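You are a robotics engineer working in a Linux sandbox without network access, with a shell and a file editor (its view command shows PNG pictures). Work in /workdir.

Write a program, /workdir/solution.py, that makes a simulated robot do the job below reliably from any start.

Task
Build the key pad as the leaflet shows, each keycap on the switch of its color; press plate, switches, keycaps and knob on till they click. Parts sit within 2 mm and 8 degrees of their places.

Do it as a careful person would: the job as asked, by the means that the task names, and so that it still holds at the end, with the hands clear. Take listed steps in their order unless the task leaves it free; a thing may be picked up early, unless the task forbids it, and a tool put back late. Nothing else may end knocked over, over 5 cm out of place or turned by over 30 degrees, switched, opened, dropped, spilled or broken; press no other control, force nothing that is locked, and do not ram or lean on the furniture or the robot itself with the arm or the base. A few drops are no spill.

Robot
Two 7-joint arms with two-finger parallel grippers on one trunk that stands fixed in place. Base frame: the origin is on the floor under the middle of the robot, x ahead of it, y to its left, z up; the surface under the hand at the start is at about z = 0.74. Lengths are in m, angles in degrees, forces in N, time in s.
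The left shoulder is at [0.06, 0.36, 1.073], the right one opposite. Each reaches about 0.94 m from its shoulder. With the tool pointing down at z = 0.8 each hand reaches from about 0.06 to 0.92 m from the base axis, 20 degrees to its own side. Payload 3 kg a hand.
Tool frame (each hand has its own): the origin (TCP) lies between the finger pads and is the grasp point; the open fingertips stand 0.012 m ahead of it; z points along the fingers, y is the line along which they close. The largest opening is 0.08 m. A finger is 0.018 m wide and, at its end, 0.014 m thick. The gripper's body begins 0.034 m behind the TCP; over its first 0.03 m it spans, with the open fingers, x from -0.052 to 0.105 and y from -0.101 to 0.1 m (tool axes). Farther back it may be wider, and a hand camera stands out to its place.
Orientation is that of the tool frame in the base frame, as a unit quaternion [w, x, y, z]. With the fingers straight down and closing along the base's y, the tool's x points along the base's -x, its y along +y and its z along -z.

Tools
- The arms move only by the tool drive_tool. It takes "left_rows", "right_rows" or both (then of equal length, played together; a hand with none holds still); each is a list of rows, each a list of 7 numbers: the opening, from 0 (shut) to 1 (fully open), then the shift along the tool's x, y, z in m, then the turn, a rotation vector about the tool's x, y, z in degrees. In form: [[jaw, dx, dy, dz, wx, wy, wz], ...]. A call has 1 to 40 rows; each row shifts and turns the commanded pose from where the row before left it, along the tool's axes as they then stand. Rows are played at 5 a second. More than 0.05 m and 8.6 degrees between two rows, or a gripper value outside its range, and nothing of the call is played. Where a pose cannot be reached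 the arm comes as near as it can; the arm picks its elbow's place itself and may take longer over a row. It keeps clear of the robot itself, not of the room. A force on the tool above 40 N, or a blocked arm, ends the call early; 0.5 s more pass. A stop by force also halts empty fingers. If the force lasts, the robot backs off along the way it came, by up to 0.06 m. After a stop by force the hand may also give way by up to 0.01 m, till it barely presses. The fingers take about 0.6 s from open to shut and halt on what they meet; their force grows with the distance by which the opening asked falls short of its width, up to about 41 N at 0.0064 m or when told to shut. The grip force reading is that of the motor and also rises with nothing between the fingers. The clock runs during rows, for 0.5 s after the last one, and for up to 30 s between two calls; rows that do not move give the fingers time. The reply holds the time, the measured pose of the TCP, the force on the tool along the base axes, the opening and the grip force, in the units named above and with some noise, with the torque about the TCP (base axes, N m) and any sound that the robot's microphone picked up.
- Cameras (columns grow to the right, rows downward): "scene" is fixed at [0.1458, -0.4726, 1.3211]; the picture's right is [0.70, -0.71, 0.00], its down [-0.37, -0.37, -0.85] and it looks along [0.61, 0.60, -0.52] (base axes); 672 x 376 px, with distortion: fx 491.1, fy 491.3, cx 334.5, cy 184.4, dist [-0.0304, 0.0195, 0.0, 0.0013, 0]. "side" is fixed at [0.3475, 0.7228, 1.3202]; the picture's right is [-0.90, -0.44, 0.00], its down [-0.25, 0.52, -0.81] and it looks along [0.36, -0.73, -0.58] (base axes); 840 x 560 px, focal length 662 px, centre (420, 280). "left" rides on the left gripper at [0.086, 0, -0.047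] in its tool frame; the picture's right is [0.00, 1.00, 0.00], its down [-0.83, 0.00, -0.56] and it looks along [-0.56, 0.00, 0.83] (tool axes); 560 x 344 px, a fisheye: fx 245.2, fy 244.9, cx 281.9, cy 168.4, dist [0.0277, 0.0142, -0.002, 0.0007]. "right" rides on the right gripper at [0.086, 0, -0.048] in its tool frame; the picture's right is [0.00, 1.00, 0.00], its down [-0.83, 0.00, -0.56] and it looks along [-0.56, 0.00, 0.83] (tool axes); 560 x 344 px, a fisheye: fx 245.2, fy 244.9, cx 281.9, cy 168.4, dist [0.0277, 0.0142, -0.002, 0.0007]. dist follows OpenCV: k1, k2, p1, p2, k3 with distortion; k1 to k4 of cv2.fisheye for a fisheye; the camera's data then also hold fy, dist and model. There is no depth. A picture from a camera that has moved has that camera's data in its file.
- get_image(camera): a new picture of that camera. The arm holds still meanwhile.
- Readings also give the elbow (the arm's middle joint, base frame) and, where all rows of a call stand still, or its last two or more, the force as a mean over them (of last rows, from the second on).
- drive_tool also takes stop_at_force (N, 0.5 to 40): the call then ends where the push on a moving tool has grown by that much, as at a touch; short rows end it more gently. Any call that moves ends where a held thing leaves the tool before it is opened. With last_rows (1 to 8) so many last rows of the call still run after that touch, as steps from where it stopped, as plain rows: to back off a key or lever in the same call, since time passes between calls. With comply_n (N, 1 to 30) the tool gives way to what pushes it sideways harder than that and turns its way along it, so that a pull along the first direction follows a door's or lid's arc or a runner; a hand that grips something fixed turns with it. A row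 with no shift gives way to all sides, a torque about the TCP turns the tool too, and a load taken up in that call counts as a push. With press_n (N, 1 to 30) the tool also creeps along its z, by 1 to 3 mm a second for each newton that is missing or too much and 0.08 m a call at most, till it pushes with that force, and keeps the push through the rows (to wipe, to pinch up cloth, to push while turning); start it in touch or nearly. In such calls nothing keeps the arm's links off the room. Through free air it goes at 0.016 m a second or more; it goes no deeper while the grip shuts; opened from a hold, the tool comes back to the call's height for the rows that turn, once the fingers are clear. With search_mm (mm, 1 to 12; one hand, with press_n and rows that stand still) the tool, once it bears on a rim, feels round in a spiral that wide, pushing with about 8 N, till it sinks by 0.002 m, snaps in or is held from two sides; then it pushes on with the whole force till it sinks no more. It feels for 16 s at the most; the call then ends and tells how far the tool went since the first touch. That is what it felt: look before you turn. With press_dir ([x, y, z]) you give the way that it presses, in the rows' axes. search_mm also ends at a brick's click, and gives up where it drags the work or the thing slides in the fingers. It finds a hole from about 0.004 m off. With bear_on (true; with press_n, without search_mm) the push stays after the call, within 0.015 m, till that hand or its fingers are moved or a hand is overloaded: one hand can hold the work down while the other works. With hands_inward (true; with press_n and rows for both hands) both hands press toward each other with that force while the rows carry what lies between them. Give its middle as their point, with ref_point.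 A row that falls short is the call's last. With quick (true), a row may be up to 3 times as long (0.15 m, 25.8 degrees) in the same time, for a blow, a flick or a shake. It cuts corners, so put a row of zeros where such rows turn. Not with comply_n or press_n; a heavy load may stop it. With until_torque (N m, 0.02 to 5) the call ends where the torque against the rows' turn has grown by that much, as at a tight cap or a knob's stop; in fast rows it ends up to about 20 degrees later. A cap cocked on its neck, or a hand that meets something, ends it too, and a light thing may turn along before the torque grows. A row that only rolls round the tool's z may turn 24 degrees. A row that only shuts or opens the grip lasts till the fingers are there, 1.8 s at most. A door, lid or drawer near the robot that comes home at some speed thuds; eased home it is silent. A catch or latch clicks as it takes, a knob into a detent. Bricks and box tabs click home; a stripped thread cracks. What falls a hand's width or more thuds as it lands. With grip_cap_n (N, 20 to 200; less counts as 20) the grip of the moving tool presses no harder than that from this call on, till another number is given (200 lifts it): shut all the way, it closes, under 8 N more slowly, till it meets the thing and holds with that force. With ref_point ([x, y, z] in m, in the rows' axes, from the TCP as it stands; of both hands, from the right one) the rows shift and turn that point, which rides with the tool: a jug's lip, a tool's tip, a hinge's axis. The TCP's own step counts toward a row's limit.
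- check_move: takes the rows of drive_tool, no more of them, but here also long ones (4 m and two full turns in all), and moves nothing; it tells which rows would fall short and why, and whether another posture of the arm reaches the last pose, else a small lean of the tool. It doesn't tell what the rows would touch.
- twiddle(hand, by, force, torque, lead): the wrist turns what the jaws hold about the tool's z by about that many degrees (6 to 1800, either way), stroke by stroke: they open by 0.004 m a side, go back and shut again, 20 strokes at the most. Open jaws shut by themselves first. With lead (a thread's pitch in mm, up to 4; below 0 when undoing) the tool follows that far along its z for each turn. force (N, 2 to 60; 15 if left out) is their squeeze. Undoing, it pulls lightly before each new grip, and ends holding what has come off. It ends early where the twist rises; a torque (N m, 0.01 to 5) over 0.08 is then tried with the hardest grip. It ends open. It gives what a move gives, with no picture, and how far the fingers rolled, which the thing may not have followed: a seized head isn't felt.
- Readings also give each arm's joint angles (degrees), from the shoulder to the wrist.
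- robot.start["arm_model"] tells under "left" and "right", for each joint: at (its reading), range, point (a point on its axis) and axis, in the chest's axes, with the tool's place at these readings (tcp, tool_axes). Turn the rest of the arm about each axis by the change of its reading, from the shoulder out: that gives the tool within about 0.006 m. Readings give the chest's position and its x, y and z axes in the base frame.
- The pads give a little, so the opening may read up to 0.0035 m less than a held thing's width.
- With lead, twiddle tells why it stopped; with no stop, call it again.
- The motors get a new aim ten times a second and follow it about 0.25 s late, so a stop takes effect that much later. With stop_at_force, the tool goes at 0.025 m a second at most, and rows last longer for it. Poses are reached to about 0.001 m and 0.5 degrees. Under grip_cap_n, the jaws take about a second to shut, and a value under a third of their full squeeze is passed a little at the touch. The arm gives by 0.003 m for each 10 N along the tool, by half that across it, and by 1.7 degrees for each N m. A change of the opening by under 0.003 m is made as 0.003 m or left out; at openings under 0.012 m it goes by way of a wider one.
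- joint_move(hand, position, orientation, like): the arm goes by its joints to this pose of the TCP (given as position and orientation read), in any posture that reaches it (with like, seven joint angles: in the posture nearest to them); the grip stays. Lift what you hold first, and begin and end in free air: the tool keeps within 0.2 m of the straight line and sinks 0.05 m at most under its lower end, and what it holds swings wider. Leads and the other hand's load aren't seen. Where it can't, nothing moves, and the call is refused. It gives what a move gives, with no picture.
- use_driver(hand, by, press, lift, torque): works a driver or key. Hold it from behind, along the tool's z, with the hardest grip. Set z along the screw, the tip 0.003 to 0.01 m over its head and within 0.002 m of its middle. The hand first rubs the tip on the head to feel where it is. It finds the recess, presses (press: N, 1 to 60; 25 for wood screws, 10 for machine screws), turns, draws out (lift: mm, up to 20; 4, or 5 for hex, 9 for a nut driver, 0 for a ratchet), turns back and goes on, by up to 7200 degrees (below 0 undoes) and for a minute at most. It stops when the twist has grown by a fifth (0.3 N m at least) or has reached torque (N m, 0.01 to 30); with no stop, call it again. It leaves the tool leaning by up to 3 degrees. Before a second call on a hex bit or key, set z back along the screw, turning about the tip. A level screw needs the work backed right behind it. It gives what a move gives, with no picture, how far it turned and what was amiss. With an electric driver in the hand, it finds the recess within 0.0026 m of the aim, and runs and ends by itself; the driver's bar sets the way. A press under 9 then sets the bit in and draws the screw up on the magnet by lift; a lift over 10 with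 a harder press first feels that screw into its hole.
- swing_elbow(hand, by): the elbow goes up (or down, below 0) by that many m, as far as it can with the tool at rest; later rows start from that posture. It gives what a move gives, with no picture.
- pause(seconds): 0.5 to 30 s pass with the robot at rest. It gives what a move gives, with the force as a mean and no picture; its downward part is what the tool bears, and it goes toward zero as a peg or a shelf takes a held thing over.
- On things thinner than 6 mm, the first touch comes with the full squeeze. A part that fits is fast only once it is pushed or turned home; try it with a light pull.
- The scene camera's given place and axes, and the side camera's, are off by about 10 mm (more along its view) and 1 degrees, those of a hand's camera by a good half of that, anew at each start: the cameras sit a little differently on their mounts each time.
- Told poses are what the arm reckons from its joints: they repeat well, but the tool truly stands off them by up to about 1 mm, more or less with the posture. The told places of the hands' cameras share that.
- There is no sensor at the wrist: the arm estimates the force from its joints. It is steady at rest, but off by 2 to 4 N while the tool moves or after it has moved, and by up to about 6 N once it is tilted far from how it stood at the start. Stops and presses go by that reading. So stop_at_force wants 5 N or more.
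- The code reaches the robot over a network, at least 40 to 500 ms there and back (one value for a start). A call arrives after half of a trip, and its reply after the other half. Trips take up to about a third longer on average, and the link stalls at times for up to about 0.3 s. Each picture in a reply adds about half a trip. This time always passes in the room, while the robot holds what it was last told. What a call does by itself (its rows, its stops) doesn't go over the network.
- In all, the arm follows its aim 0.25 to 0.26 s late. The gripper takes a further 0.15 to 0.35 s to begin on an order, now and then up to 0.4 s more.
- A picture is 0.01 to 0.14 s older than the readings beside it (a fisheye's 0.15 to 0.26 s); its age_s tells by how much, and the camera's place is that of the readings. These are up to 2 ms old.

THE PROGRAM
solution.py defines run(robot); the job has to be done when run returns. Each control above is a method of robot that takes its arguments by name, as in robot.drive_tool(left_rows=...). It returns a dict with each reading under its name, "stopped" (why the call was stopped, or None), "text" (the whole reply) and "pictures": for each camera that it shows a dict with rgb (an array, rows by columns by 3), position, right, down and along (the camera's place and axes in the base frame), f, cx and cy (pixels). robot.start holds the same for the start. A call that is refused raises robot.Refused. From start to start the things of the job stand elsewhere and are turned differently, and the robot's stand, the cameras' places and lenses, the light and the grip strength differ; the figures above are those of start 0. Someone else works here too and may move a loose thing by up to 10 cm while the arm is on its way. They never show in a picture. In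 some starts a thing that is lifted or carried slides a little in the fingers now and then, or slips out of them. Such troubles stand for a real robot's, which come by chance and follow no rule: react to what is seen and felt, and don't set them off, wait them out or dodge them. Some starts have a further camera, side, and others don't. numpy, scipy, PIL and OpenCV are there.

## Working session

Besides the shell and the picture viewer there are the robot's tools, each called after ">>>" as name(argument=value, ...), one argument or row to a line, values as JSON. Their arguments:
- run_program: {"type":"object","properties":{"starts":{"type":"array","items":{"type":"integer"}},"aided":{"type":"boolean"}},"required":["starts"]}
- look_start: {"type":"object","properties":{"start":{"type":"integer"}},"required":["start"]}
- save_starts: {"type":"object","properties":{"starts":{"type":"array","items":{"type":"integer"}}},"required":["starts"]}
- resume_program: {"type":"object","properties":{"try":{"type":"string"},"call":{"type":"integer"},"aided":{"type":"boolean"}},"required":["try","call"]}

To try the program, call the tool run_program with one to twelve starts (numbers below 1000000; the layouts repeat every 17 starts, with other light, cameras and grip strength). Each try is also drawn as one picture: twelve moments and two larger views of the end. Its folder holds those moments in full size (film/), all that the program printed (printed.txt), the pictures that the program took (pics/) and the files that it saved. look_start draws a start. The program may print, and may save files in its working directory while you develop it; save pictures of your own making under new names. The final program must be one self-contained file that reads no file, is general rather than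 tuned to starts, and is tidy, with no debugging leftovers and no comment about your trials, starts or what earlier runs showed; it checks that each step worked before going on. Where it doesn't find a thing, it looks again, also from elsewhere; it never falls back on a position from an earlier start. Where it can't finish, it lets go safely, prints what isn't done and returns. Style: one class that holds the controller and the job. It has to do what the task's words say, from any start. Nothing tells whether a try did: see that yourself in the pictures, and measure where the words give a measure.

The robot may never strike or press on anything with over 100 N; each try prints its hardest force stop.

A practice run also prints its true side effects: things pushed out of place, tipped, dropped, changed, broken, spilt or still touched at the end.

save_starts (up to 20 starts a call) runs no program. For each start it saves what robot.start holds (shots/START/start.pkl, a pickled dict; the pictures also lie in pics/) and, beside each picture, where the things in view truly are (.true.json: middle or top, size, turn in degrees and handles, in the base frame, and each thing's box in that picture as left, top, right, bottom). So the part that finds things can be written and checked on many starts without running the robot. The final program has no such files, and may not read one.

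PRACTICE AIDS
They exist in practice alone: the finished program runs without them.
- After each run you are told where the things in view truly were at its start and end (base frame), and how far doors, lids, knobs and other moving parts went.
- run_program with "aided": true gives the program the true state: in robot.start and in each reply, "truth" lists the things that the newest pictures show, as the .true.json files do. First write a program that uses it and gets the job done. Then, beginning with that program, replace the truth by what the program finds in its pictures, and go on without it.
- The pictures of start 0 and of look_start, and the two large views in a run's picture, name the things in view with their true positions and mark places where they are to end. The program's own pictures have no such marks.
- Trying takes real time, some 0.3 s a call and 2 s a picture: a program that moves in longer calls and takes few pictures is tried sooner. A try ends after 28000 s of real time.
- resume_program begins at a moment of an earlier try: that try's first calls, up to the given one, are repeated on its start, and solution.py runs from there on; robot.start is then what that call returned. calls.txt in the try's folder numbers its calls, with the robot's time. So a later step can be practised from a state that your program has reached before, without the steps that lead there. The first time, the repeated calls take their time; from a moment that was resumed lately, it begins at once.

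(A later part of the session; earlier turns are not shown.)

```bash
cd /workdir; cat src/b_search.py src/c_parts.py src/d_space.py
```

```text
# ---------------------------------------------------------------------------- searching the table

def feature(view, name):
    """A picture of one quality, on a scale on which steps compare across lighting."""
    if name not in view.features:
        red, green, blue = np.log(cv2.GaussianBlur(view.light, (0, 0), 0.8) + 0.01).transpose(2, 0, 1)
        shade = np.log(view.light.mean(2) + 0.01)
        view.features.update(shade=shade, greenish=green - red, warm=cv2.dilate(red - blue, np.ones((3, 3))),
                             vivid=np.ptp([red, green, blue], axis=0),
                             lines=cv2.dilate(shade, np.ones((3, 3))))
    return view.features[name]


def on_leaflet(points):
    """Points of the pad (mm) where the leaflet's view from above shows them, in the leaflet's frame."""
    across, up = 100 + 0.92 * points[:, 0] / MM, 46 + 0.92 * points[:, 1] / MM
    return np.c_[across, up * np.sin(LEAFLET_LEAN), up * np.cos(LEAFLET_LEAN)] * MM


def probes_of(kind):
    """What marks a body: a list of (feature, step, points where it is higher, points where it is lower)."""
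    def border(width, depth, count, gap, z=0):
        points, normals = square(0 * UP, width, depth, z, count, 0.75)
        return points - normals * gap * MM, points + normals * gap * MM

    if kind == "plate":
        holes = np.vstack([KEYS, SHAFT])
        return [("shade", 0.7, np.vstack([holes + [13 * MM, 0, 0], holes - [13 * MM, 0, 0]]), np.vstack([holes, holes])),
                ("shade", 0.3, *border(132, 58, 3, 5))]
    if kind == "board":
        lines, ways = join([square(key, 12, 12, 0, 1, 0) for key in KEYS])
        encoder, out = square(SHAFT, 8, 8, 6, 1, 0)
        return [("lines", 0.6, lines, lines + ways * 7 * MM), ("lines", 0.6, lines, lines - ways * 6 * MM),
                ("lines", 0.6, encoder, encoder * [1, 1, 0] + out * [12 * MM, 15 * MM, 0])]
    if kind == "base":
        beside = np.vstack([POSTS * [0.7, 1, 1], POSTS * [1, 0, 1]]) + 14 * MM * UP
        return [("shade", 0.6, *border(146, 74, 4, 6, 12)[::-1]),
                ("warm", 0.7, np.tile(POSTS, (2, 1)) + 18 * MM * UP, beside)]
    if kind == "tray":
        return [("greenish", 0.15, *border(*TRAY_SHAPE[:2], 6, 7, 8)[::-1])]
    frame = border(140, 68, 3, 0)[0]
    return [("shade", 0.7, on_leaflet(border(140, 68, 3, 9)[1]), on_leaflet(frame)),
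            ("vivid", 0.6, on_leaflet(KEYS), on_leaflet(KEYS * [0, 1, 0] + [36 * MM, 0, 0])),
            ("vivid", 0.6, on_leaflet(KEYS), on_leaflet(KEYS * [1, 0, 0]))]


def search(kind, view, middle, span, cell, count=1):
    """The best matches of a level body whose origin lies within 'span' of a point, at its height."""
    probes = probes_of(kind)
    pad = int(max(norm(points).max() for probe in probes for points in probe[2:]) / cell) + 2
    nx, ny = (2 * np.array(span) / cell).astype(int) + 1
    corner = np.array(middle) - [*span, 0]
    grid = np.dstack([*np.meshgrid(np.arange(-pad, nx + pad), np.arange(-pad, ny + pad), indexing="ij"),
                      np.zeros((nx + 2 * pad, ny + 2 * pad))]) * cell + corner
    maps = {}

    def shifted(name, point):
        level = round(point[2] / (2 * MM))
        if (name, level) not in maps:
            uv = project(view, grid + level * 2 * MM * UP)
            maps[name, level] = np.where(in_picture(view, uv), sample(feature(view, name), uv), np.nan)
        i, j = np.round(point[:2] / cell).astype(int) + pad
        return maps[name, level][i:i + nx, j:j + ny]

    best, yaws = np.full((nx, ny), -1.0), np.zeros((nx, ny))
    for yaw in range(0, 180 if kind in ("base", "tray") else 360, 4):
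        R, score = rot("z", yaw), 1.0
        for name, step, highs, lows in probes:
            total = sum(np.fmax(np.tanh((shifted(name, a) - shifted(name, b)) / step), -0.2)
                        for a, b in zip(highs @ R.T, lows @ R.T))
            score = score * np.maximum(total / len(highs), 0)
        yaws[score > best], best = yaw, np.maximum(best, score)
    found = []
    for _ in range(count):
        i, j = np.unravel_index(cv2.GaussianBlur(best, (0, 0), 0.8).argmax(), best.shape)
        found.append(body(kind, corner + [i * cell, j * cell, 0], rot("z", yaws[i, j])))
        found[-1].score = best[i, j] ** (1 / len(probes))
        cv2.circle(best, (int(j), int(i)), int((0.12 if kind == "tray" else 0.04) / cell), 0, -1)
    return found


def colours_on(leaflet, view):
    """The colours of the keys in the leaflet's view from above, or None if they aren't plain to see."""
    colours = []
    for key in KEYS:
        uv = project(view, on_leaflet(ring(key, 3, 0, 8)[0]) @ leaflet.R.T + leaflet.p)
        shares = {colour: np.median(sample(painted(view, colour), uv[None])) for colour in HUES}
        colours += [colour for colour in HUES if shares[colour] > 0.2 and in_picture(view, uv).all()]
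    return colours if sorted(colours) == sorted(HUES) else None


# ---------------------------------------------------------------------------- small parts

def heart(part):
    return part.p + part.R[:, 2] * HEART[part.kind]


def lay_out(view, middle, span, cell, others):
    """The pixels that show a level square round a point, and which of its cells are in sight."""
    steps = np.arange(-round(span / cell), round(span / cell) + 1) * cell
    grid = middle + np.dstack([*np.meshgrid(steps, steps), np.zeros((len(steps),) * 2)])
    uv, few = project(view, grid), grid[::3, ::3]
    behind = hidden(view.p, few.reshape(-1, 3), view.blocks + boxes_of(*others)).reshape(few.shape[:2])
    sight = in_picture(view, uv) & ~behind.repeat(3, 0).repeat(3, 1)[:len(steps), :len(steps)]
    return uv, sight & (grid[..., 2] < view.p[2] - 0.45 * norm(grid - view.p))


def evidence(view, colour, uv, close=False):
    """What speaks for a part: its colour (-1 to 1); for the knob, edges with twice their angle as the phase.

    In a close look the colour is judged by how the middle stands out from its surroundings.
    """
    if colour:
        vivid, least, weight = sample(painted(view, colour), uv), HUES[colour][2], 1
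        if close:
            rim = norm(np.dstack(np.indices(vivid.shape)) / len(vivid) - 0.5)
            inside, outside = np.percentile(vivid[rim < 0.13], 65), np.percentile(vivid[abs(rim - 0.3) < 0.05], 65)
            least, weight = min(least + 0.03, (inside + outside) / 2), np.clip((inside - outside) / 0.15, 0, 1)
        return np.clip((vivid - least) * 24, -1, 1) * weight
    gy, gx = np.gradient(sample(feature(view, "shade"), uv))
    tensor = cv2.GaussianBlur(np.dstack([gx * gx - gy * gy, 2 * gx * gy, gx * gx + gy * gy]), (0, 0), 0.7)
    plain = np.clip(-np.max([evidence(view, name, uv) for name in HUES], 0), 0, 1)
    return (tensor[..., 0] + 1j * tensor[..., 1]) / (tensor[..., 2] + 0.04 ** 2) * cv2.erode(plain, np.ones((3, 3)))


def correlate(image, kernel):
    return fftconvolve(image, kernel[::-1, ::-1].conj(), "same").real


def spots(colour, layouts, cell, count):
    """Where the views agree on a patch of a colour, or on the knob's top: a list of (cell, strength)."""
    steps = np.arange(-round(13 * MM / cell), round(13 * MM / cell) + 1) * cell / MM
    offsets = steps + 1j * steps[:, None]
    kernel = np.exp(-(np.abs(offsets) / 7.5) ** 3 if colour
                    else 2j * np.angle(offsets) - (np.abs(offsets) - KNOB_SHAPE[0]) ** 2)
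    kernel /= np.abs(kernel).sum()
    total = sum(correlate(evidence(view, colour, uv) * sight, kernel) for view, uv, sight in layouts)
    seen = sum(correlate(sight * 1.0, np.abs(kernel)) for _, _, sight in layouts)
    score = (total + seen * bool(colour)) / (1 + bool(colour)) / np.maximum(seen, 1.7)
    found = []
    for _ in range(count):
        row, column = np.unravel_index(score.argmax(), score.shape)
        if score[row, column] > 0.3:
            found.append((np.array([column, row]) - len(score) // 2, score[row, column]))
        cv2.circle(score, (int(column), int(row)), int(13 * MM / cell), 0, -1)
    return found


def sketch(part, view, shadow, size):
    """How a part shows in the evidence; shadow maps points to the cells of a square of that size."""
    if part.kind == "knob":
        image = np.zeros((size, size), complex)
        points, tangents, _ = edges_of(part, view)["any"]
        a, b = (shadow(q @ part.R.T + part.p) for q in (points, points + tangents * MM))
        columns, rows = np.clip(np.round(a).astype(int), 0, size - 1).T
        image[rows, columns] = -np.exp(2j * np.arctan2(*(b - a).T[::-1])) * 10
        return image
    image, height = np.zeros((size, size), np.uint8), (view.p - part.p) @ part.R[:, 2] / MM
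    layers = [(taper, 255) for taper in TAPERS[part.kind]] + [(HOUSING, 0), (STEM, 0)] * (part.kind == "switch")
    for taper, paint in sorted(layers, key=lambda layer: -max(layer[0][2] - height, height - layer[0][3])):
        corners = shadow(taper_corners(*taper - np.array([0.6, 0.6, 0, 0])) @ part.R.T + part.p)
        cv2.fillConvexPoly(image, cv2.convexHull(np.round(corners * 16).astype(np.int32)), paint, cv2.LINE_8, 4)
    return image / 255


def attitudes(tilts):
    """The ways a square part can lie at some tilts."""
    return [rot("z", yaw) @ rot("y", tilt) for tilt in tilts for yaw in range(0, 360 if tilt % 180 else 90, 15)]


def identify(colour, spot, views, others):
    """The part of a colour (the knob, if None) that best explains the views round a spot."""
    cell, half = 0.6 * MM, 50
    looks = []
    for view in views:
        uv, sight = lay_out(view, spot, half * cell, cell, others)
        if sight[half - 15:half + 16, half - 15:half + 16].mean() > 0.6:
            looks.append((view, evidence(view, colour, uv, True) * sight))
    looks = sorted(looks, key=lambda look: norm(look[0].p - spot))[:4]
    if len(looks) < 2:
        return None
    shifts = np.array(list(product(range(-6, 7), range(-6, 7), range(-6, 7, 2)))) * MM

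    def shadow(view, points):
        rays = points - view.p
        return (view.p + rays * ((spot[2] - view.p[2]) / rays[:, 2:]) - spot)[:, :2] / cell + half

    def place(kind, R):
        part, total = body(kind, spot - R[:, 2] * HEART[kind], R, colour), 0
        for view, image in looks:
            kernel = sketch(part, view, lambda points: shadow(view, points) - 20, 61)
            total = total + sample(correlate(image, kernel), shadow(view, spot + shifts)[None])[0]
        part.p, part.match = part.p + shifts[total.argmax()], total.max()
        return part

    def refine(part):
        fit([part], [view for view, _ in looks], (2, 2, 2, 10, 10, 10), others, (4, 3, 2, 1.5))
        sketches = [sketch(part, view, lambda points: shadow(view, points), 2 * half + 1) for view, _ in looks]
        part.match = sum((image * drawn.conj()).real.sum() for (_, image), drawn in zip(looks, sketches))
        part.cover = part.match / sum(np.abs(drawn).sum() for drawn in sketches)
        return part

    kinds, tried = ("switch", "keycap") if colour else ("knob",), []
    for tilts in ((0, 180), (30, 65, 100, 135)) if colour else ((0,), (90,)):
        for kind in kinds:
            placings = sorted((place(kind, R) for R in attitudes(tilts)), key=lambda part: -part.match)
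            tried += [refine(next(part for part in placings if abs(tilt_of(part.R) - tilt) < 1)) for tilt in tilts]
    most = max(part.match for part in tried)
    return max(tried, key=lambda part: part.match / max(most, 1) + 0.5 * part.score + 0.06 * (tilt_of(part.R) < 20))


# ---------------------------------------------------------------------------- room to move

# The gripper's body, its camera, the flange and the last link (mm).
HAND_BULK = [((-52, -101, -110), (33, 101, -34)), ((33, -20, -100), (106, 20, -34)),
             slab(50, 90, -150, -105), slab(50, 50, -270, -150)]


def finger_boxes(tool, narrow, wide):
    """The room that the fingers take between two openings."""
    a, b = narrow / 2 / MM, wide / 2 / MM
    return [box(tool, (-w, s * (a + inner), z0), (w, s * (b + outer), z1)) for s in (-1, 1)
            for w, inner, outer, z0, z1 in ((9, 0, 14, -8, TIP / MM), (11, 4, 30, -40, -6))]


def clearance(boxes, obstacles, far=30 * MM):
    """The least gap between some boxes and a stack of others, below 0 where they overlap."""
    (pa, Ra, ha), (pb, Rb, hb) = stack(boxes), obstacles
    outside = np.abs(np.einsum("nmi,mij->nmj", pa[:, None] - pb, Rb)) - hb
    i, j = np.nonzero(norm(np.maximum(outside, 0)) - norm(ha)[:, None] < far)
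    if not len(i):
        return far
    a, b = Ra[i].transpose(0, 2, 1), Rb[j].transpose(0, 2, 1)
    axes = np.concatenate([a, b, np.cross(a[:, :, None], b[:, None]).reshape(-1, 9, 3)], 1)
    size = norm(axes)
    apart = (np.abs(axes @ (pa[i] - pb[j])[..., None]) - np.abs(axes @ Ra[i]) @ ha[i][..., None]
             - np.abs(axes @ Rb[j]) @ hb[j][..., None])[..., 0]
    return min(far, np.where(size > 0.02, apart / np.maximum(size, 0.02), -1).max(1).min())


def pointing(yaw, lean=(0, 0, 0)):
    """The tool's axes: down, turned by yaw (at 0 its camera is toward the robot), then leant."""
    return turn(lean) @ rot("z", yaw) @ TOOL_DOWN


def yaw_and_lean(R):
    axis = np.cross(-UP, R[:, 2])
    lean = unit(axis) * np.arctan2(norm(axis), -R[2, 2])
    return yaw_of(turn(-lean) @ R @ TOOL_DOWN), lean


def describe_arm(name, start):
    """An arm's measures, and the place of its camera in the tool's frame."""
    model = start["arm_model"][name]
    points = np.array(model["point"])
    chest = np.array(start["chest position"])
    back = (points[4] - model["tcp"]) @ np.array(model["tool_axes"][2])
    twist = np.sort(np.array(model["range"][6]) * -np.sign(np.dot(model["axis"][6], model["tool_axes"][2])))
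    return Record(name=name, shoulder=chest + points[1], upper=norm(points[3] - points[1]),
                  fore=norm(points[4] - points[3]), length=-back, twist=twist,
                  offset=np.sqrt(norm(points[4] - model["tcp"]) ** 2 - back ** 2),
                  side=np.sign(points[1][1]), mount=np.zeros(6), level=None, jaw=1.0, held=None, view=None)


def posture(arm, tool):
    """How the arm stands, elbow up, at a pose of the tool: stretch, twist of the last joint, links."""
    z = tool.R[:, 2]
    flange = tool.p - arm.length * z
    forearm = unit(flange - arm.shoulder)
    for _ in range(3):
        pivot = unit(np.cross(forearm, z))
        wrist = flange - arm.offset * np.cross(z, pivot)
        stretch = norm(wrist - arm.shoulder)
        line = (wrist - arm.shoulder) / stretch
        along = (stretch ** 2 + arm.upper ** 2 - arm.fore ** 2) / (2 * stretch)
        elbow = arm.shoulder + line * along + unit(UP - line * line[2]) * np.sqrt(max(arm.upper ** 2 - along ** 2, 0))
        forearm = unit(unit(wrist - elbow) - 0.2 * UP)
    middle = arm.twist.mean()
    twist = middle + wrap(-np.degrees(np.arctan2(*(pivot @ tool.R)[:2])) - middle)
    links = []
    for a, b, wide in ((elbow, wrist, 0.11), (arm.shoulder, elbow, 0.08)):
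        way = unit(b - a)
        across = unit(np.cross(UP, way))
        links.append(((a + b) / 2, np.array([way, across, np.cross(way, across)]).T,
                      np.array([norm(b - a) / 2 + 0.045, wide, 0.055])))
    return Record(stretch=stretch, twist=twist, links=links, wrist=wrist, elbow=elbow)


def between(arm, a, b, shift, angle):
    """Poses from one to another in bounded steps, turning the way that the last joint allows."""
    (yaw_a, lean_a), (yaw_b, lean_b) = yaw_and_lean(a.R), yaw_and_lean(b.R)
    twist = posture(arm, b).twist - posture(arm, a).twist
    swing = twist + wrap(yaw_b - yaw_a - twist)
    count = int(max(norm(b.p - a.p) / shift, np.hypot(swing, np.degrees(norm(lean_b - lean_a))) / angle)) + 1
    return [body("tool", a.p + s * (b.p - a.p), pointing(yaw_a + s * swing, lean_a + s * (lean_b - lean_a)))
            for s in np.arange(1, count + 1) / count]


def lowest(boxes):
    middles, R, half = stack(boxes)
    return (middles[:, 2] - (np.abs(R[:, 2]) * half).sum(1)).min()


def rightings(held):
    """The leans of the tool about its closing line, those first at which what it holds is most upright."""
    return sorted(range(LEANS[0], LEANS[1] + 1, 2), key=lambda lean: tilt_of(TOOL_DOWN @ rot("y", lean) @ held.R))


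def grips_of(part):
    """The ways to take a part, with their costs. With a square grip it can be put into its seat."""
    sizes, large, upright = FITS[part.kind], part.kind not in HEART, tilt_of(part.R) < 25
    swings = range(0, 360, 180 if large else 15 if part.kind == "knob" else 90)
    shifts = (0, 12, -12, 25, -25, 38, -38) if large else (0, 2, -2, 4, -4, 7, -7)
    skews = (0, 18, -18, 35, -35) if upright and part.kind in TAPERS else (0,)
    loose = sizes.depths[1:] if large else np.array([2.5, 1, -0.6]) * MM
    grips = []
    for swing, skew, lean in product(swings, skews, (0, -8, 8, -15, 15, 22, 29, 36, *LEANS)):
        R = part.R @ rot("z", swing) @ TOOL_DOWN
        slant = 0 if upright else np.degrees(np.arcsin(abs(R[2, 1])))
        if slant > (8 if part.kind == "knob" else 46):
            continue
        R = (R if upright else pointing(heading(R[:, 1]) - 90)) @ rot("z", skew) @ rot("y", lean)
        up = part.R[:, 2] @ R
        pitch = np.degrees(np.arctan2(up[0], -up[2]))
        cost = (abs(skew) + slant) / 4 + (abs(lean) / 12 if upright else max(pitch - LEANS[1], LEANS[0] - pitch, 0) / 2)
        width = sizes.width * (1 if part.kind == "knob" else np.abs(R[:, 1] @ part.R)[:2].sum())
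        exact = sizes.depths if upright and lean == skew == 0 else []
        for (rank, depth), shift in product([*enumerate(exact), *enumerate(loose, len(exact))], shifts):
            middle = part.p + part.R[:, 2] * sizes.waist + shift * MM * (part.R if large else R)[:, 0]
            grips.append(Record(p=middle + R[:, 2] * (depth - TIP), R=R, width=width,
                                square=rank < len(exact) and abs(shift) != 7,
                                cost=cost + rank + abs(shift) / (15 if large else 2)))
    return grips


def gripped(part, tool):
    """A part in the tool's frame, once the fingers have centred it and turned its sides their way."""
    held = relative(part, tool)
    waist = (held.p + held.R[:, 2] * FITS[part.kind].waist) * [1, 0, 1]
    if part.kind != "knob":
        side = max((sign * axis for axis in held.R.T[:2] for sign in (1, -1)), key=lambda axis: axis[1])
        held.R = turn(unit(np.cross(side, [0, 1, 0])) * np.arccos(min(side[1], 1))) @ held.R
    held.p = waist - held.R[:, 2] * FITS[part.kind].waist
    return held
```

```bash
cd /workdir; cat src/e_move.py src/f_look.py
```

```text
# ---------------------------------------------------------------------------- the robot and its job

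class KeyPadBuilder:
    """Controls the robot and builds the key pad. A step that goes wrong raises RuntimeError."""

    def __init__(self, robot):
        self.robot = robot
        self.readings = dict(robot.start)
        self.arms = [describe_arm(name, robot.start) for name in ("left", "right")]
        self.arm = self.builder = self.arms[0]
        self.things = {"table": body("table", TABLE * UP)}
        self.pad = "base"
        self.colours = []
        self.todo = ["the whole pad"]
        self.bad_grips = []
        self.clicks = 0
        self.chance = np.random.default_rng(0)

    # ------------------------------------------------------------------------ moving

    def tool(self):
        w, x, y, z = self.readings[self.arm.name + "_orientation"]
        return body("tool", self.readings[self.arm.name + "_position"], Rotation.from_quat([x, y, z, w]).as_matrix())

    def width(self):
        return self.readings[self.arm.name + "_gripper_width"]

    def force(self):
        name = self.arm.name
        return np.array(self.readings.get(name + "_mean force", self.readings[name + "_ft_force"]))

    def call(self, control, **arguments):
        """Uses one of the robot's controls and counts the clicks that were heard."""
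        reply = getattr(self.robot, control)(**arguments)
        self.clicks += sum(line.startswith("heard") and ("snap" in line or "click" in line)
                           for line in reply["text"].splitlines())
        return reply

    def play(self, poses, rest, **options):
        """Drives the hand through the poses, then rests for some rows; tells whether a force stopped it."""
        rows, last = [], self.tool()
        for pose in poses + [poses[-1] if poses else last] * rest:
            step = relative(pose, last)
            rows.append([self.arm.jaw, *step.p.tolist(), *np.degrees(turn_of(step.R)).tolist()])
            last = pose
        for first in range(0, len(rows), 40):
            self.readings = self.call("drive_tool", **{self.arm.name + "_rows": rows[first:first + 40]}, **options)
            stopped = self.readings["stopped"]
            if stopped and "left the tool" in stopped:
                self.note_loss()
            if stopped:
                return True
        return False

    def note_loss(self):
        """The held part has left the fingers: it is to be looked for under them."""
        if self.arm.held:
            part = placed(self.arm.held, self.tool())
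            self.things[part.name] = body(part.kind, [*part.p[:2], TABLE + 3 * MM], rot("z", yaw_of(part.R)), part.colour)
            self.arm.held = None
            raise RuntimeError(f"the {part.name} has slipped out of the fingers")

    def go(self, goal, step=10 * MM, rest=2, **options):
        """A short straight move. It is made in whole millimetres, as the arm rounds its aim to them."""
        start = self.tool()
        R = goal.R if norm(turn_of(start.R.T @ goal.R)) > 0.007 else start.R
        end = body("tool", start.p + np.round(goal.p - start.p, 3), R)
        return self.play(between(self.arm, start, end, step, 6), rest, **options)

    def shift(self, way, **options):
        tool = self.tool()
        return self.go(body("tool", tool.p + way, tool.R), **options)

    def settle(self, goal):
        """Comes as near to a pose as the arm can aim."""
        for _ in range(3):
            if self.go(goal, 5 * MM):
                raise RuntimeError("the hand has met something on its way")
            if np.abs(self.tool().p - goal.p).max() < 0.6 * MM:
                return

    def set_jaw(self, opening, rest=5):
        self.arm.jaw = float(np.clip(opening / OPENING, 0, 1))
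        self.play([], rest)

    def obstacles(self, *but):
        return stack(boxes_of(*(part for name, thing in self.things.items() if name not in but
                                for part in with_load(thing))))

    def in_reach(self, arm, pose, obstacles, stretch=STRETCH):
        """Whether an arm can take a pose, with its links and the gripper's body clear of everything."""
        stand = posture(arm, pose)
        return (stand.stretch < stretch and arm.twist[0] + 8 < stand.twist < arm.twist[1] - 8
                and clearance([box(pose, *corners) for corners in HAND_BULK] + stand.links, obstacles, 5 * MM) > 4 * MM)

    def held_boxes(self, pose):
        return boxes_of(placed(self.arm.held, pose)) if self.arm.held else []

    def front_boxes(self, pose, play):
        """The room that the fingers take if they open by some play, with what they hold."""
        return finger_boxes(pose, self.width(), self.width() + play) + self.held_boxes(pose)

    def is_free(self, pose, obstacles, stretch=STRETCH):
        """Whether the hand can pass a pose, with room to spare for its fingers and what they hold."""
        boxes = self.front_boxes(pose, max(self.arm.jaw * OPENING - self.width(), 0))
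        return (lowest(boxes) > TABLE + 25 * MM and clearance(boxes, obstacles, 8 * MM) > 7 * MM
                and self.in_reach(self.arm, pose, obstacles, stretch))

    def travel(self, goal, rest=4):
        """Goes up as far as is needed, across, and down to a pose."""
        arm, start, obstacles = self.arm, self.tool(), self.obstacles()
        for level in np.arange(min(start.p[2], goal.p[2]), PARK[2] + 0.05, 8 * MM):
            a, b = (body("tool", [*pose.p[:2], max(pose.p[2], level)], pose.R) for pose in (start, goal))
            if all(self.is_free(pose, obstacles, STRETCH + 0.012) for pose in between(arm, a, b, 10 * MM, 6)[::-1]):
                break
        else:
            raise RuntimeError("there is no free way for the hand")
        poses, step = [], (0.015 if arm.held else 0.035)
        for first, last in ((start, a), (a, b), (b, goal)):
            if norm(last.p - first.p) > 1e-4 or first is a:
                poses += between(arm, first, last, step, 7.5) + [last]
        if self.play(poses, rest - 1):
            raise RuntimeError("the hand has met something on its way")
        miss = relative(self.tool(), goal)
        if norm(miss.p) > 6 * MM or norm(turn_of(miss.R)) > 0.05:
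            raise RuntimeError("the hand has not reached its aim")

    def park(self):
        self.travel(body("tool", PARK * [1, self.arm.side, 1], TOOL_DOWN), rest=2)

    def use(self, arm):
        """Lets one arm work; the other one makes room."""
        if arm is not self.arm:
            self.park()
            self.arm = arm
            self.things["table"].p[2] = arm.level or TABLE

    # ------------------------------------------------------------------------ looking

    def hand_view(self, picture):
        view, tool = make_view(picture), self.tool()
        set_mount(view, self.arm.mount)
        view.tool, view.blocks = tool, blinds(tool, self.width()) + self.held_boxes(tool)
        self.arm.view = view
        return view

    def look(self):
        return self.hand_view(self.call("get_image", camera=self.arm.name)["pictures"][self.arm.name])

    def would_see(self, pose, points):
        """The share of the points that the hand's camera would show from a pose."""
        view = Record(**vars(self.arm.view))
        camera = placed(relative(body("camera", view.p, view.R), view.tool), pose)
        view.p, view.R = camera.p, camera.R
        blocks = blinds(pose, self.width()) + self.held_boxes(pose)
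        return np.mean(in_picture(view, project(view, points), 12) & ~hidden(view.p, points, blocks))

    def view(self, point, at, yaw=None, lean=(0, 0, 0)):
        """Takes a picture with a point at a place (mm) in the tool's frame, or as near to that as can be."""
        yaw = yaw_and_lean(self.tool().R)[0] if yaw is None else yaw
        obstacles, inward = self.obstacles(), unit((self.arm.shoulder - point) * [1, 1, 0])
        points = ring(point, 12, 0, 6)[0]
        changes = product((0, 15, -15, 30, -30, 60, -60, 90, -90, 135, -135, 180), (0, 10, 20, 40, 70), (0, 15, 30, 50, 80, 120))
        for swing, up, back in sorted(changes, key=lambda change: abs(change[0]) + change[1] * 1.5 + change[2] * 1.2):
            R = pointing(yaw + swing) @ turn(np.radians(lean))
            pose = body("tool", point - R @ np.array(at) * MM + (up * UP + back * inward) * MM, R)
            if self.is_free(pose, obstacles) and self.would_see(pose, points) == 1:
                self.travel(pose)
                return self.look()
        raise RuntimeError("there is no place to look from")

    def others(self, *but):
        """The things that can hide part of another."""
        return [part for name, thing in self.things.items() if name not in but and name != "table"
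                for part in with_load(thing) if part.kind not in HEART or part.score or part is not thing]

    def survey(self):
        """Finds the leaflet, the trays and the large parts in the first pictures."""
        pictures = self.robot.start["pictures"]
        views = [make_view(pictures[name]) for name in ("scene", "side") if name in pictures]
        for self.arm in self.arms:
            views.append(self.hand_view(pictures[self.arm.name]))
        for kind, level in LEVELS.items():
            self.things[kind] = max((search(kind, view, ROOM[0] + level * UP, *ROOM[1:])[0]
                                     for view in (views if kind == "leaflet" else views[-2:])), key=lambda m: m.score)
        self.builder, self.helper = sorted(self.arms, key=lambda arm: norm(arm.shoulder - self.things["base"].p))
        for arm in self.arms:
            tray = max(search("tray", arm.view, *ROOM, count=2), key=lambda tray: tray.p[1] * arm.side)
            self.things[arm.name + " tray"] = tray
        self.arm = self.helper
        self.use(self.builder)

    def match(self, name, view, span):
        """The pose of a large thing that lies within a span of where it was, or None."""
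        old = self.things[name]
        levels = TABLE + np.array([4, 16, 28, 40]) * MM if name in self.todo else old.p[2] + np.array([0, -12, 12]) * MM
        thing = max((search(old.kind, view, [*old.p[:2], level], (span, span), 2 * MM)[0] for level in levels),
                    key=lambda m: m.score)
        if old.kind == "base" and thing.R[:, 0] @ old.R[:, 0] < 0:
            thing.R = thing.R @ rot("z", 180)
        thing.load, likeness = old.load, thing.score
        lean = 6 if old.kind in ("board", "plate") else 1
        fit([thing], [view], (8, 8, 8, lean, lean, 4), self.others(name), (12, 8, 5, 3, 2))
        return thing if likeness > 0.5 and thing.score > 0.5 else None

    def track(self, name, views, slack=(3, 3, 2, 1, 1, 2)):
        """Refines the pose of a large thing; tells whether the views bear it out."""
        thing = copy(self.things[name])
        fit([thing], views, slack, self.others(name), (8, 5, 3, 2, 1.5))
        if thing.score < 0.62 or thing.edges < 20:
            return False
        self.things[name] = thing
        return True

    def sight(self, name, at, yaw):
        """Gets a large thing into view. If it isn't where it was, it is looked for from higher up."""
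        for height in (180, 300, 0):
            view = self.view(self.things[name].p, at, yaw)
            thing = self.match(name, view, 0.11)
            if thing and norm(thing.p - self.things[name].p) > 30 * MM:
                self.things[name] = thing
                view = self.view(thing.p, at, yaw)
                thing = self.match(name, view, 0.03)
            if thing:
                self.things[name] = thing
                return view
            if height:
                view = self.view(self.things[name].p, (20, at[1], height), yaw + height / 4)
                self.things[name] = self.match(name, view, height * MM) or self.things[name]
        raise RuntimeError(f"the {name} is not to be seen")

    def locate(self, name, yaw):
        """Measures the pose of a large thing from two sides."""
        views = [self.sight(name, (10, 35, 85), yaw)]
        views.append(self.view(self.things[name].p, (10, -35, 85), yaw))
        if not self.track(name, views, (3, 3, 3, 3, 3, 2)):
            raise RuntimeError(f"the views of the {name} don't agree")
        return views

    def calibrate(self, name):
        """Finds how the hand's camera sits on its mount, from views all round the plate or a tray."""
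        arm, height = self.arm, 75 if name == "plate" else 115
        arm.mount[:], yaw = 0, heading(self.things[name].p - arm.shoulder)
        views = [self.sight(name, (25, 0, height), yaw)]
        rough = self.things[name]
        for swing, aside, lean in ((20, 0, (0, 0, 0)), (75, 70, (0, 0, 0)), (75, -70, (0, 0, 0)), (110, 0, (18, 0, 0)),
                                   (180, -60, (0, 0, 0)), (180, 60, (0, 0, 0)), (140, 0, (-18, -15, 0))):
            views.append(self.view(rough.p, (25, aside, height), yaw - arm.side * swing, lean))
        for swing in (0, 90):
            thing, arm.mount[:] = body(rough.kind, rough.p, rough.R @ rot("z", swing)), 0
            for count in range(1, len(views) + 1):
                set_mount(views[count - 1], arm.mount)
                fit([thing], views[:count], (8, 8, 8, 3, 3, 4), self.others(name), (16, 12, 8, 5, 3, 2, 1.5), arm.mount)
            if thing.score > 0.85:
                self.things[name] = thing
                return views
        raise RuntimeError(f"the views of the {name} don't agree")

    def read_leaflet(self):
        """Learns from the leaflet which colour goes where."""
        for height, aside in ((110, 0), (150, 30), (90, -30)):
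            old = self.things["leaflet"]
            panel = old.p + old.R @ on_leaflet(np.zeros((1, 3)))[0]
            view = self.view(panel, (-20, aside, height), yaw_of(old.R) + 90)
            leaflet = search("leaflet", view, old.p, (0.11, 0.11), 2 * MM)[0]
            self.colours = colours_on(leaflet, view)
            if leaflet.score > 0.75 and self.colours:
                self.things["leaflet"] = leaflet
                self.track("leaflet", [view], (5, 5, 0.5, 0.1, 0.1, 3))
                return
        raise RuntimeError("the leaflet could not be read")

    def seeds(self, views, middle, span, large):
        """Places round a point where a small part may be, by colour (None for the knob)."""
        seeds, cell = {colour: [] for colour in [*HUES, None]}, 1.3 * MM
        for level in (10, 18, 26, 34, 44):
            centre = np.array([*middle[:2], self.things["table"].p[2] + level * MM])
            if level > 18 and all(norm(thing.p - centre) > span + 0.08 for thing in large if thing.kind in FITS or
                                  thing.kind == "base"):
                break
            layouts = [(view, *lay_out(view, centre, span, cell, large)) for view in views]
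            for colour in seeds:
                if colour or level > 10:
                    seeds[colour] += [(strength, centre + [*where * cell, 0 if colour else -8 * MM])
                                      for where, strength in spots(colour, layouts, cell, 4)]
        return {colour: [seed for _, seed in sorted(found, key=lambda spot: -spot[0])[:8]]
                for colour, found in seeds.items()}

    def scan(self, views, middle, span):
        """Notes the loose small parts that some views show round a point; gives their names."""
        for name, thing in self.things.items():
            if thing.kind == "tray" and norm(thing.p - middle) < span + 0.15:
                self.track(name, views, (4, 4, 0.5, 0.1, 0.1, 2))
        loose = [thing for thing in self.things.values() if thing.kind in HEART]
        fixed = self.others(*(thing.name for thing in loose))
        walls, found = stack(boxes_of(self.things["table"], *fixed)), {}
        taken = [part.name for part in fixed]
        fixed = [part for part in fixed if part.name != self.todo[0].replace("keycap", "switch")]
        for colour, seeds in self.seeds(views, middle, span, fixed).items():
            for seed in [heart(old) for old in loose if old.colour == colour and norm(old.p - middle) < span] + seeds:
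                known = [part for part in fixed + list(found.values()) if part.kind in HEART]
                if any(norm(seed - heart(part)) < 12 * MM for part in known if colour in (None, part.colour)):
                    continue
                part = identify(colour, seed, views, fixed + [part for part in found.values() if part.colour != colour])
                if (part and part.score > 0.5 and part.cover > 0.5 and part.name not in taken
                        and clearance(boxes_of(raised(part, 5 * MM)), walls) > -3 * MM
                        and part.score + part.cover > (found[part.name].worth if part.name in found else 1.15)):
                    part.worth, found[part.name] = part.score + part.cover, part
        for part in found.values():
            flat = body(part.kind, part.p, rot("z", yaw_of(part.R)), part.colour)
            fit([flat], views, (1, 1, 1, 0, 0, 3), fixed + [other for other in found.values() if other is not part], (3, 2, 1.5))
            if tilt_of(part.R) < 20 and flat.score > part.score - 0.12:
                part = flat
            self.things[part.name] = part
        return list(found)

    def inspect(self, name, yaw):
        """Looks closely at where a part is thought to be; gives the views if it is there."""
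        point = heart(self.things[name])
        views = [self.view(point, at, yaw) for at in ((50, 45, 50), (25, -40, 50))]
        if name not in self.scan(views, point, 55 * MM):
            return None
        return views if norm(heart(self.things[name]) - point) < 15 * MM else self.inspect(name, yaw)

    def hunt(self, name):
        """Looks for a small part: first round where it was, then all over the table."""
        start = self.things.get(name, self.things[self.helper.name + " tray"]).p * [1, 1, 0] + TABLE * UP
        places = [np.array([x, y, TABLE]) for x in (0.45, 0.64, 0.83) for y in np.arange(-0.5, 0.51, 0.2)]
        for place in [start] + sorted(places, key=lambda place: norm(place - start)):
            self.engage(min(self.arms, key=lambda arm: norm(arm.shoulder - place) - 0.08 * (arm is self.arm)))
            yaw = heading(place - self.arm.shoulder)
            try:
                views = [self.view(place, at, yaw + swing)
                         for at, swing in (((10, 50, 130), 0), ((10, -50, 130), 0), ((10, 0, 130), -90 * self.arm.side))]
            except RuntimeError:
                continue
            if name in self.scan(views, place, 0.17):
                return
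        raise RuntimeError(f"the {name} is not to be found")

    def engage(self, arm):
        """Lets an arm work; before its first task the helper gets to know its camera and the small parts."""
        self.use(arm)
        if arm.level is None:
            name = arm.name + " tray"
            views = self.calibrate(name)
            arm.level = self.things["table"].p[2] = self.things[name].p[2]
            self.scan(views, self.things[name].p, 0.2)
```

```bash
cd /workdir; cat src/g_grasp.py src/h_job.py src/z_run.py
```

```text
    # ------------------------------------------------------------------------ planning

    def seat_of(self, part):
        """The pose in which a part has to end."""
        pad = self.things[self.pad]
        height = FITS[part.kind].seat - (FITS["plate"].seat if self.pad == "plate" else 0)
        place = KEYS[self.colours.index(part.colour)] if part.colour else SHAFT * (part.kind == "knob")
        return placed(body(part.kind, place + height * UP, colour=part.colour), pad)

    def roll_for(self, part):
        """How far a keycap has to be rolled for the inner finger to clear the cap across from it."""
        if part.kind != "keycap":
            return 0
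        across = KEYS[self.colours.index(part.colour)] * [1, -1, 1]
        capped = any(other.kind == "keycap" and norm((other.p - across)[:2]) < MM for other in self.things[self.pad].load)
        return ROLL * np.sign(across[1]) * capped

    def seat_pose(self, held):
        """The builder's pose at which what it holds is in its seat, or None if it has none."""
        seat, obstacles, poses = self.seat_of(held), self.obstacles(held.name), []
        hand, seat.R = relative(body("tool", 0 * UP), held), seat.R @ rot("x", self.roll_for(held))
        for swing in {"board": [0], "plate": [0], "knob": range(0, 360, 10)}.get(held.kind, range(0, 360, 90)):
            pose = placed(hand, body("seat", seat.p, seat.R @ rot("z", swing)))
            if abs(pose.R[:, 1] @ seat.R[:, 1]) > 0.99 and self.in_reach(self.builder, pose, obstacles, STRETCH + 0.008):
                poses.append(pose)
        return min(poses, key=lambda pose: abs(posture(self.builder, pose).twist - self.builder.twist.mean()), default=None)

    def plan_grip(self, name, arms):
        """The best way for one of the arms to take a part, or None. If it is square, the builder can fit the part."""
        part, obstacles, around = self.things[name], self.obstacles(name), self.obstacles(name, "table")
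        best, floor = None, self.things["table"].p[2] + 0.6 * MM * (part.kind in HEART)
        options = [(grip.cost + 20 * (not grip.square or arm is not self.builder), grip, arm)
                   for grip, arm in product(grips_of(part), arms)]
        for least, grip, arm in sorted(options, key=lambda option: option[0]):
            if best and least >= best.cost:
                break
            pose, square = body("tool", grip.p, grip.R), grip.square and arm is self.builder
            if norm(pose.p - arm.length * pose.R[:, 2] - arm.shoulder) > STRETCH + arm.offset:
                continue
            for play, toll in ((4 * MM, 0), (2.5 * MM, 1), (1.5 * MM, 3)):
                fingers = finger_boxes(pose, FITS[part.kind].width - 2 * MM, grip.width + 2 * play)
                room = clearance(fingers, around, 2.5 * MM)
                cost = least + toll + (2.5 - room / MM) * 2
                if room < 0.6 * MM or lowest(fingers) < floor or (best and cost >= best.cost):
                    continue
                stand = posture(arm, pose)
                cost += abs(stand.twist - arm.twist.mean()) / 100 + 30 * max(stand.stretch - 0.66, 0) + 12 * sum(
                    norm(bad.p - pose.p) < 4 * MM and abs(bad.R[:, 1] @ pose.R[:, 1]) > 0.97 for bad in self.bad_grips)
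                if not self.in_reach(arm, pose, obstacles) or (square and not self.seat_pose(relative(part, pose))):
                    break
                if not best or cost < best.cost:
                    best = Record(arm=arm, pose=pose, square=square, cost=cost, opening=grip.width + 2 * play)
        return best

    def plan_drop(self):
        """The pose at which to set down what is held: upright, on a free place where the builder can take it."""
        held, obstacles, around = self.arm.held, self.obstacles(), self.obstacles("table")
        tool, pad, level = self.tool(), self.things[self.pad], self.things["table"].p[2]
        size = (14 if held.kind in HEART else 24) * MM
        places = [np.array([x, y, level]) for x in np.arange(0.42, 0.8, 0.012) for y in np.arange(-0.55, 0.55, 0.012)]
        places = [place for place in places if norm((place - self.builder.shoulder)[:2]) < 0.745]
        places.sort(key=lambda place: norm(place - tool.p) + norm(place - pad.p) / 2)
        free = (place for place in places
                if clearance([(place + 10 * MM * UP, np.eye(3), np.array([size, size, 10 * MM]))], around) > size)
        places, yaw = [place for place, _ in zip(free, range(400))], yaw_and_lean(tool.R)[0]
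        for lean, place, swing in product(rightings(held)[:16:3], places, (0, 30, -30, 60, -60, 90, -90, 135, -135, 180)):
            pose = body("tool", 0 * UP, pointing(yaw + swing) @ rot("y", lean))
            pose.p = place - placed(held, pose).p
            pose.p[2] += level + 0.5 * MM - lowest(self.front_boxes(pose, 12 * MM))
            again = (body("tool", place + 15 * MM * UP, pointing(yaw)) for yaw in range(0, 360, 30))
            if (clearance(self.front_boxes(pose, 12 * MM), around) > 5 * MM
                    and self.in_reach(self.arm, pose, obstacles, STRETCH - 0.005)
                    and sum(self.in_reach(self.builder, grip, obstacles) for grip in again) >= 6):
                return pose
        raise RuntimeError("there is no free place to set it down")

    def plan_drag(self, name):
        """A pose of the shut fingers on a part's top, and the way in which to slide it to a place with room."""
        part, around, obstacles = self.things[name], self.obstacles(name, "table"), self.obstacles(name)
        small, options = part.kind in HEART, []
        middle, R, half = boxes_of(part)[0]
        foot, top = lowest(boxes_of(part)), middle + (np.abs(R[2]) @ half - 2 * MM if small else half[2]) * UP
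        room = np.array([27, 27, 15] if small else [72, 50, 15]) * MM
        for angle in range(0, 360, 15):
            way = rot("z", angle)[:, 0]
            for distance in np.arange(1, 40) * 4 * MM:
                moved = body(part.kind, part.p + way * distance + (4 if small else 2) * MM * UP, part.R)
                if clearance(boxes_of(moved), around) < -2 * MM:
                    break
                place = np.r_[(middle + way * distance)[:2], foot + 17 * MM]
                if distance > 15 * MM and clearance([(place, rot("z", yaw_of(part.R)), room)], around) > 0:
                    options.append((distance * self.chance.uniform(1, 2), way, distance))
                    break
        for _, way, distance in sorted(options, key=lambda option: option[0]):
            for ahead, swing in product((0, 6 * MM, 11 * MM), (0, 180, 90, 270)):
                pose = body("tool", top + TIP * UP + way * ahead, pointing(heading(way) + swing))
                path = [body("tool", pose.p + way * step, pose.R) for step in np.linspace(0, distance, 6)]
                if all(self.in_reach(self.arm, step, obstacles) and clearance(finger_boxes(step, 0, 0), around) > 0.5 * MM
                       for step in path):
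                    return pose, way * distance
        raise RuntimeError(f"there is no way to take hold of the {name}")

    # ------------------------------------------------------------------------ handling

    def lower(self, goal):
        """Feels its way down to a pose; gives how far above it the hand has stayed."""
        for _ in range(2):
            before = self.tool().p[2]
            if not self.go(goal, 2 * MM, stop_at_force=7) or before - self.tool().p[2] < 1 * MM:
                break
        return self.tool().p[2] - goal.p[2]

    def pick(self, name, grip, views):
        """Takes a part and lifts it."""
        part, sizes = self.things[name], FITS[self.things[name].kind]
        hand = relative(grip.pose, part)
        self.arm.jaw = grip.opening / OPENING
        self.travel(raised(grip.pose, 32 * MM))
        last = self.look()
        check = copy(part)
        fit([check], [last], (2, 2, 0.3, 0, 0, 1), self.others(name))
        if check.score < 0.4 and part.kind in HEART:
            raise RuntimeError(f"the {name} is not where it was")
        fit([part], views + [last], (1, 1, 1, 0, 0, 2), self.others(name), (3, 2, 1.5))
        pose = placed(hand, part)
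        self.bad_grips.append(pose)
        self.settle(raised(pose, 12 * MM))
        if self.lower(pose) > 1.5 * MM:
            raise RuntimeError(f"a finger has met something beside the {name}")
        self.set_jaw(0)
        if not 0.75 * sizes.width < self.width() < sizes.width + 1.5 * MM:
            self.set_jaw(grip.opening)
            raise RuntimeError(f"the fingers have not taken hold of the {name}")
        self.bad_grips.pop()
        self.arm.held = gripped(self.things.pop(name), self.tool())
        self.arm.held.chances = grip.square * (2 if part.kind in HEART else 4)
        self.shift(24 * MM * UP, step=6 * MM)
        if self.width() < 0.6 * sizes.width:
            self.note_loss()

    def drag(self, name):
        """Slides a part out of a tight place, with the shut fingertips on its top."""
        pose, way = self.plan_drag(name)
        self.arm.jaw = 0
        self.travel(raised(pose, 30 * MM), rest=6)
        self.lower(raised(pose, -4 * MM))
        self.shift(way, step=3 * MM, press_n=5)
        self.shift(35 * MM * UP, step=7 * MM)
        self.things[name].p += way

    def take(self, name):
        """Looks at a part and picks it up; if there is no room for the fingers, it makes room."""
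        part, planned = self.things[name], self.plan_grip(name, self.arms)
        self.engage(planned.arm if planned else min(self.arms, key=lambda arm: norm(arm.shoulder - part.p)))
        yaw = yaw_and_lean(planned.pose.R)[0] if planned else heading(part.p - self.arm.shoulder)
        self.arm.jaw = 0.45 if part.kind in HEART else 1.0
        views = self.inspect(name, yaw) if part.kind in HEART else self.locate(name, yaw)
        if not views:
            return self.hunt(name)
        if name == self.todo[0] and part.kind != "switch" and self.arm is self.builder and self.is_seated(name, views):
            return self.finish(name)
        grip, best = self.plan_grip(name, [self.arm]), self.plan_grip(name, self.arms)
        if grip and (grip.square or grip.cost < best.cost + 8):
            return self.pick(name, grip, views)
        if not planned and not best:
            near = [other for other in self.things.values() if other.kind in HEART and other.name != name
                    and norm(other.p - part.p) < 0.06 and self.plan_grip(other.name, self.arms)]
            if near and name == self.todo[0]:
                return self.take(min(near, key=lambda other: norm(other.p - part.p)).name)
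            self.drag(name)

    def release(self, play=5 * MM):
        """Opens the fingers a little and draws them up; the part stays."""
        part, self.arm.held = placed(self.arm.held, self.tool()), None
        self.set_jaw(self.width() + play, 4)
        self.shift(28 * MM * UP, step=7 * MM)
        return part

    def set_down(self):
        pose = self.plan_drop()
        self.travel(raised(pose, 10 * MM))
        self.lower(pose)
        part = self.release(11 * MM)
        self.things[part.name] = part

    def push(self, seated):
        """Presses straight down toward a pose until there is a click, then eases off; tells whether it came."""
        self.play([], 2)
        start, idle, clicks, total = self.tool().p, self.force(), self.clicks, np.zeros(3)
        while self.clicks == clicks and total[2] > -0.045 and self.tool().p[2] > seated.p[2] - 4 * MM:
            step = np.r_[np.round((self.force() - idle)[:2] / 4), -2 if norm(self.force()) < 33 else -1] * MM
            total += step
            if self.shift(step):
                return self.clicks > clicks
        self.shift(self.tool().p - start - total, step=4 * MM)
        return self.clicks > clicks

    def press(self, part):
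        """Presses a part home with the shut fingertips on its top; tells whether it has clicked."""
        seat, top = self.seat_of(part), BULK[part.kind][0][1][2] * MM
        swings = (pointing(yaw_of(seat.R) + swing) for swing in (0, 180))
        pose = min((body("tool", seat.p + (top + TIP) * UP, R) for R in swings), key=lambda pose: norm(
            turn_of(pose.R.T @ self.tool().R)))
        self.arm.jaw = 0
        self.travel(raised(pose, 20 * MM), rest=6)
        self.settle(raised(pose, (4 + 10 * (part.kind == "knob")) * MM))
        self.lower(raised(pose, 1 * MM))
        clicked = self.push(pose)
        self.shift(28 * MM * UP, step=7 * MM)
        return clicked

    def feel_in(self, pose, sizes, unsure):
        """Lowers the held part into its seat, and rubs it lightly round where it catches or may have caught on a rim."""
        clicks, depth = self.clicks, pose.p[2] + sizes.caught - 3 * MM
        self.settle(raised(pose, sizes.clear))
        for count, radius in enumerate((1, 1, 2, 2, 1, 0)):
            stopped = self.shift((depth - self.tool().p[2]) * UP, step=2 * MM, stop_at_force=7)
            tool = self.tool()
            ease = 0 if stopped else round(tool.p[2] - depth, 3)
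            sunk = self.clicks > clicks or tool.p[2] - pose.p[2] < sizes.caught and count >= unsure
            if sunk or not radius:
                break
            circle = [(0, 0), *np.round(ring(0 * UP, radius * 1.1, 0, 8 * radius)[0][:, :2], 3), (radius * MM, 0), (0, 0)]
            self.play([body("tool", tool.p + [x, y, ease - MM], tool.R) for x, y in circle], 1)
        if ease:
            self.shift(ease * UP)
        if not sunk:
            raise RuntimeError(f"the {self.arm.held.name} doesn't go in")

    def check_hold(self, view):
        """Measures how the part lies in the fingers, as it may have slid."""
        held, view = self.arm.held, Record(**{**vars(view), "blocks": blinds(view.tool, self.width())})
        tries = [placed(body(held.kind, held.p + [x * MM, 0, 0], held.R, held.colour), view.tool)
                 for x in (0, -3, 3, -6, 6, -9, 9, -12, 12)]
        for part in tries:
            fit([part], [view], (1.5, 1.5, 1.5, 4, 4, 2), (), (8, 5, 3, 2, 1.5))
        part = max(tries, key=lambda part: part.score)
        seen = relative(part, view.tool)
        if held.kind not in HEART:
            if part.score < 0.7:
                raise RuntimeError(f"it is not plain to see how the {held.name} is held")
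            held.p, held.R = seen.p, seen.R
        return seen, part.score

    def aim(self):
        pose = self.seat_pose(self.arm.held)
        if not pose:
            raise RuntimeError(f"the seat of the {self.arm.held.name} is out of reach")
        return pose

    def line_up(self):
        """Brings the held part over its seat and looks at both; gives the hand's pose with the part seated."""
        for again in range(3):
            pose, views = self.aim(), []
            if self.pad == "base" or again:
                side = np.sign((pose.p - self.tool().p) @ pose.R[:, 1]) * (-1) ** again
                views = [self.sight(self.pad, (10, 100 * side, 65), yaw_and_lean(pose.R)[0])]
            self.travel(raised(self.aim(), 35 * MM))
            views.append(self.look())
            self.check_hold(views[-1])
            if self.track(self.pad, views):
                return self.aim()
        raise RuntimeError("the pad is not where it was")

    def is_seated(self, name, views):
        """Whether the views show that a part lies in its seat, pressed home or not."""
        part, small = self.things[name], self.things[name].kind in HEART
        if norm(part.p - self.seat_of(part).p) > 15 * MM or small and not self.track(self.pad, views):
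            return False
        off = relative(part, self.seat_of(part))
        if not small:
            return off.p[2] < FITS[name].caught and tilt_of(part.R) < 1.1 + 0.7 * (name == "plate") and abs(yaw_of(off.R)) < 8
        return (norm(off.p[:2]) < 2 * MM and off.p[2] < FITS[part.kind].caught + 0.8 * MM and tilt_of(off.R) < 12
                and (name == "knob" or abs(wrap(yaw_of(off.R), 90)) < 8))

    def note_fitted(self, name):
        """From now on a part belongs to the pad."""
        seat, pad = self.seat_of(self.things.pop(name)), self.things[self.pad]
        if name == "plate":
            seat.load = [relative(part, seat) for part in with_load(self.things.pop("base"))]
            self.things[name], self.pad = seat, name
        else:
            pad.load = pad.load + [relative(seat, pad)]
        self.todo.remove(name)

    def finish(self, name):
        """Presses home a part that lies in its seat. The board only lies on the posts."""
        part, pad = self.things[name], self.things[self.pad]
        if part.kind not in HEART:
            pad.p, pad.R = np.r_[part.p[:2], pad.p[2]], rot("z", yaw_of(part.R))
        if name != "board" and not self.press(part):
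            raise RuntimeError(f"the {name} doesn't click in")
        self.note_fitted(name)

    def insert(self):
        """Puts the held part into its seat. If it doesn't click in from the fingers, it is left lying there."""
        held, clicks = self.arm.held, self.clicks
        held.chances -= 1
        pose, rolled = self.line_up(), bool(self.roll_for(held))
        self.feel_in(pose, FITS[held.kind], rolled)
        if held.kind in HEART and not rolled and self.clicks == clicks and not self.push(pose) and held.kind == "switch":
            raise RuntimeError(f"the {held.name} doesn't click in")
        self.things[held.name] = self.release(3.4 * MM if held.colour else 6 * MM)
        if self.clicks > clicks:
            self.note_fitted(held.name)
        elif rolled:
            self.things[held.name].R = self.seat_of(held).R

    # ------------------------------------------------------------------------ the job

    def prepare(self):
        """The builder gets to know its camera, the large parts with their tray, and the table's height."""
        views, name = self.calibrate("plate"), self.arm.name + " tray"
        trays = [body("tray", self.things[name].p, self.things[name].R @ rot("z", swing)) for swing in (0, 90)]
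        for tray in trays:
            fit([tray], views, (15, 15, 3, 0.3, 0.3, 4), self.others(name), (24, 16, 12, 8, 5, 3, 2))
        self.things[name] = max(trays, key=lambda tray: tray.score)
        self.locate("base", heading(self.things["base"].p - self.arm.shoulder))
        self.arm.level = self.things["table"].p[2] = self.things["base"].p[2]

    def orient(self):
        """The base is the same both ways round: the way that suits the arm better is taken."""
        base, costs = self.things["base"], []
        for _ in range(2):
            base.R = base.R @ rot("z", 180)
            grips = [self.plan_grip(name, self.arms) for name in ("board", "plate")]
            costs.append((sum(grip.cost if grip else 100 for grip in grips), base.R))
        base.R = min(costs, key=lambda cost: cost[0])[1]

    def advance(self, name):
        """Makes the next step toward fitting a part: finding, taking, moving or righting it, putting it in."""
        held = self.arm.held
        if held and held.name == name and held.chances:
            self.insert()
        elif held:
            self.set_down()
        elif name in self.things:
            self.take(name)
        else:
            self.hunt(name)

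    def recover(self):
        """Draws the hand up if it is near something."""
        if not self.is_free(self.tool(), self.obstacles(), 1):
            self.shift(25 * MM * UP, step=6 * MM)

    def attempt(self, step, *details):
        """Makes a step; tells whether it went well."""
        try:
            step(*details)
            return True
        except (RuntimeError, self.robot.Refused) as trouble:
            print(f"Trouble: {trouble}.")
            if step != self.recover:
                self.attempt(self.recover)
            return False

    def build(self):
        """Follows the leaflet's steps for as long as they succeed."""
        self.attempt(self.survey)
        for step in (self.prepare, self.read_leaflet):
            if not any(self.attempt(step) for _ in range(3)):
                return
        self.orient()
        self.todo = ["board", "plate"] + [f"{colour} {kind}" for kind in TAPERS for colour in self.colours] + ["knob"]
        for name in list(self.todo):
            for _ in range(PATIENCE):
                self.attempt(self.advance, name)
                if name not in self.todo:
                    break
            else:
                return

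    def leave(self):
        """Sets down what is still held, clears the hand away and says how the job stands."""
        if self.arm.held:
            self.attempt(self.set_down)
        self.attempt(self.park)
        print("Not done: " + ", ".join(self.todo) + "." if self.todo else "The key pad is built.")


def run(robot):
    builder = KeyPadBuilder(robot)
    builder.build()
    builder.leave()
```

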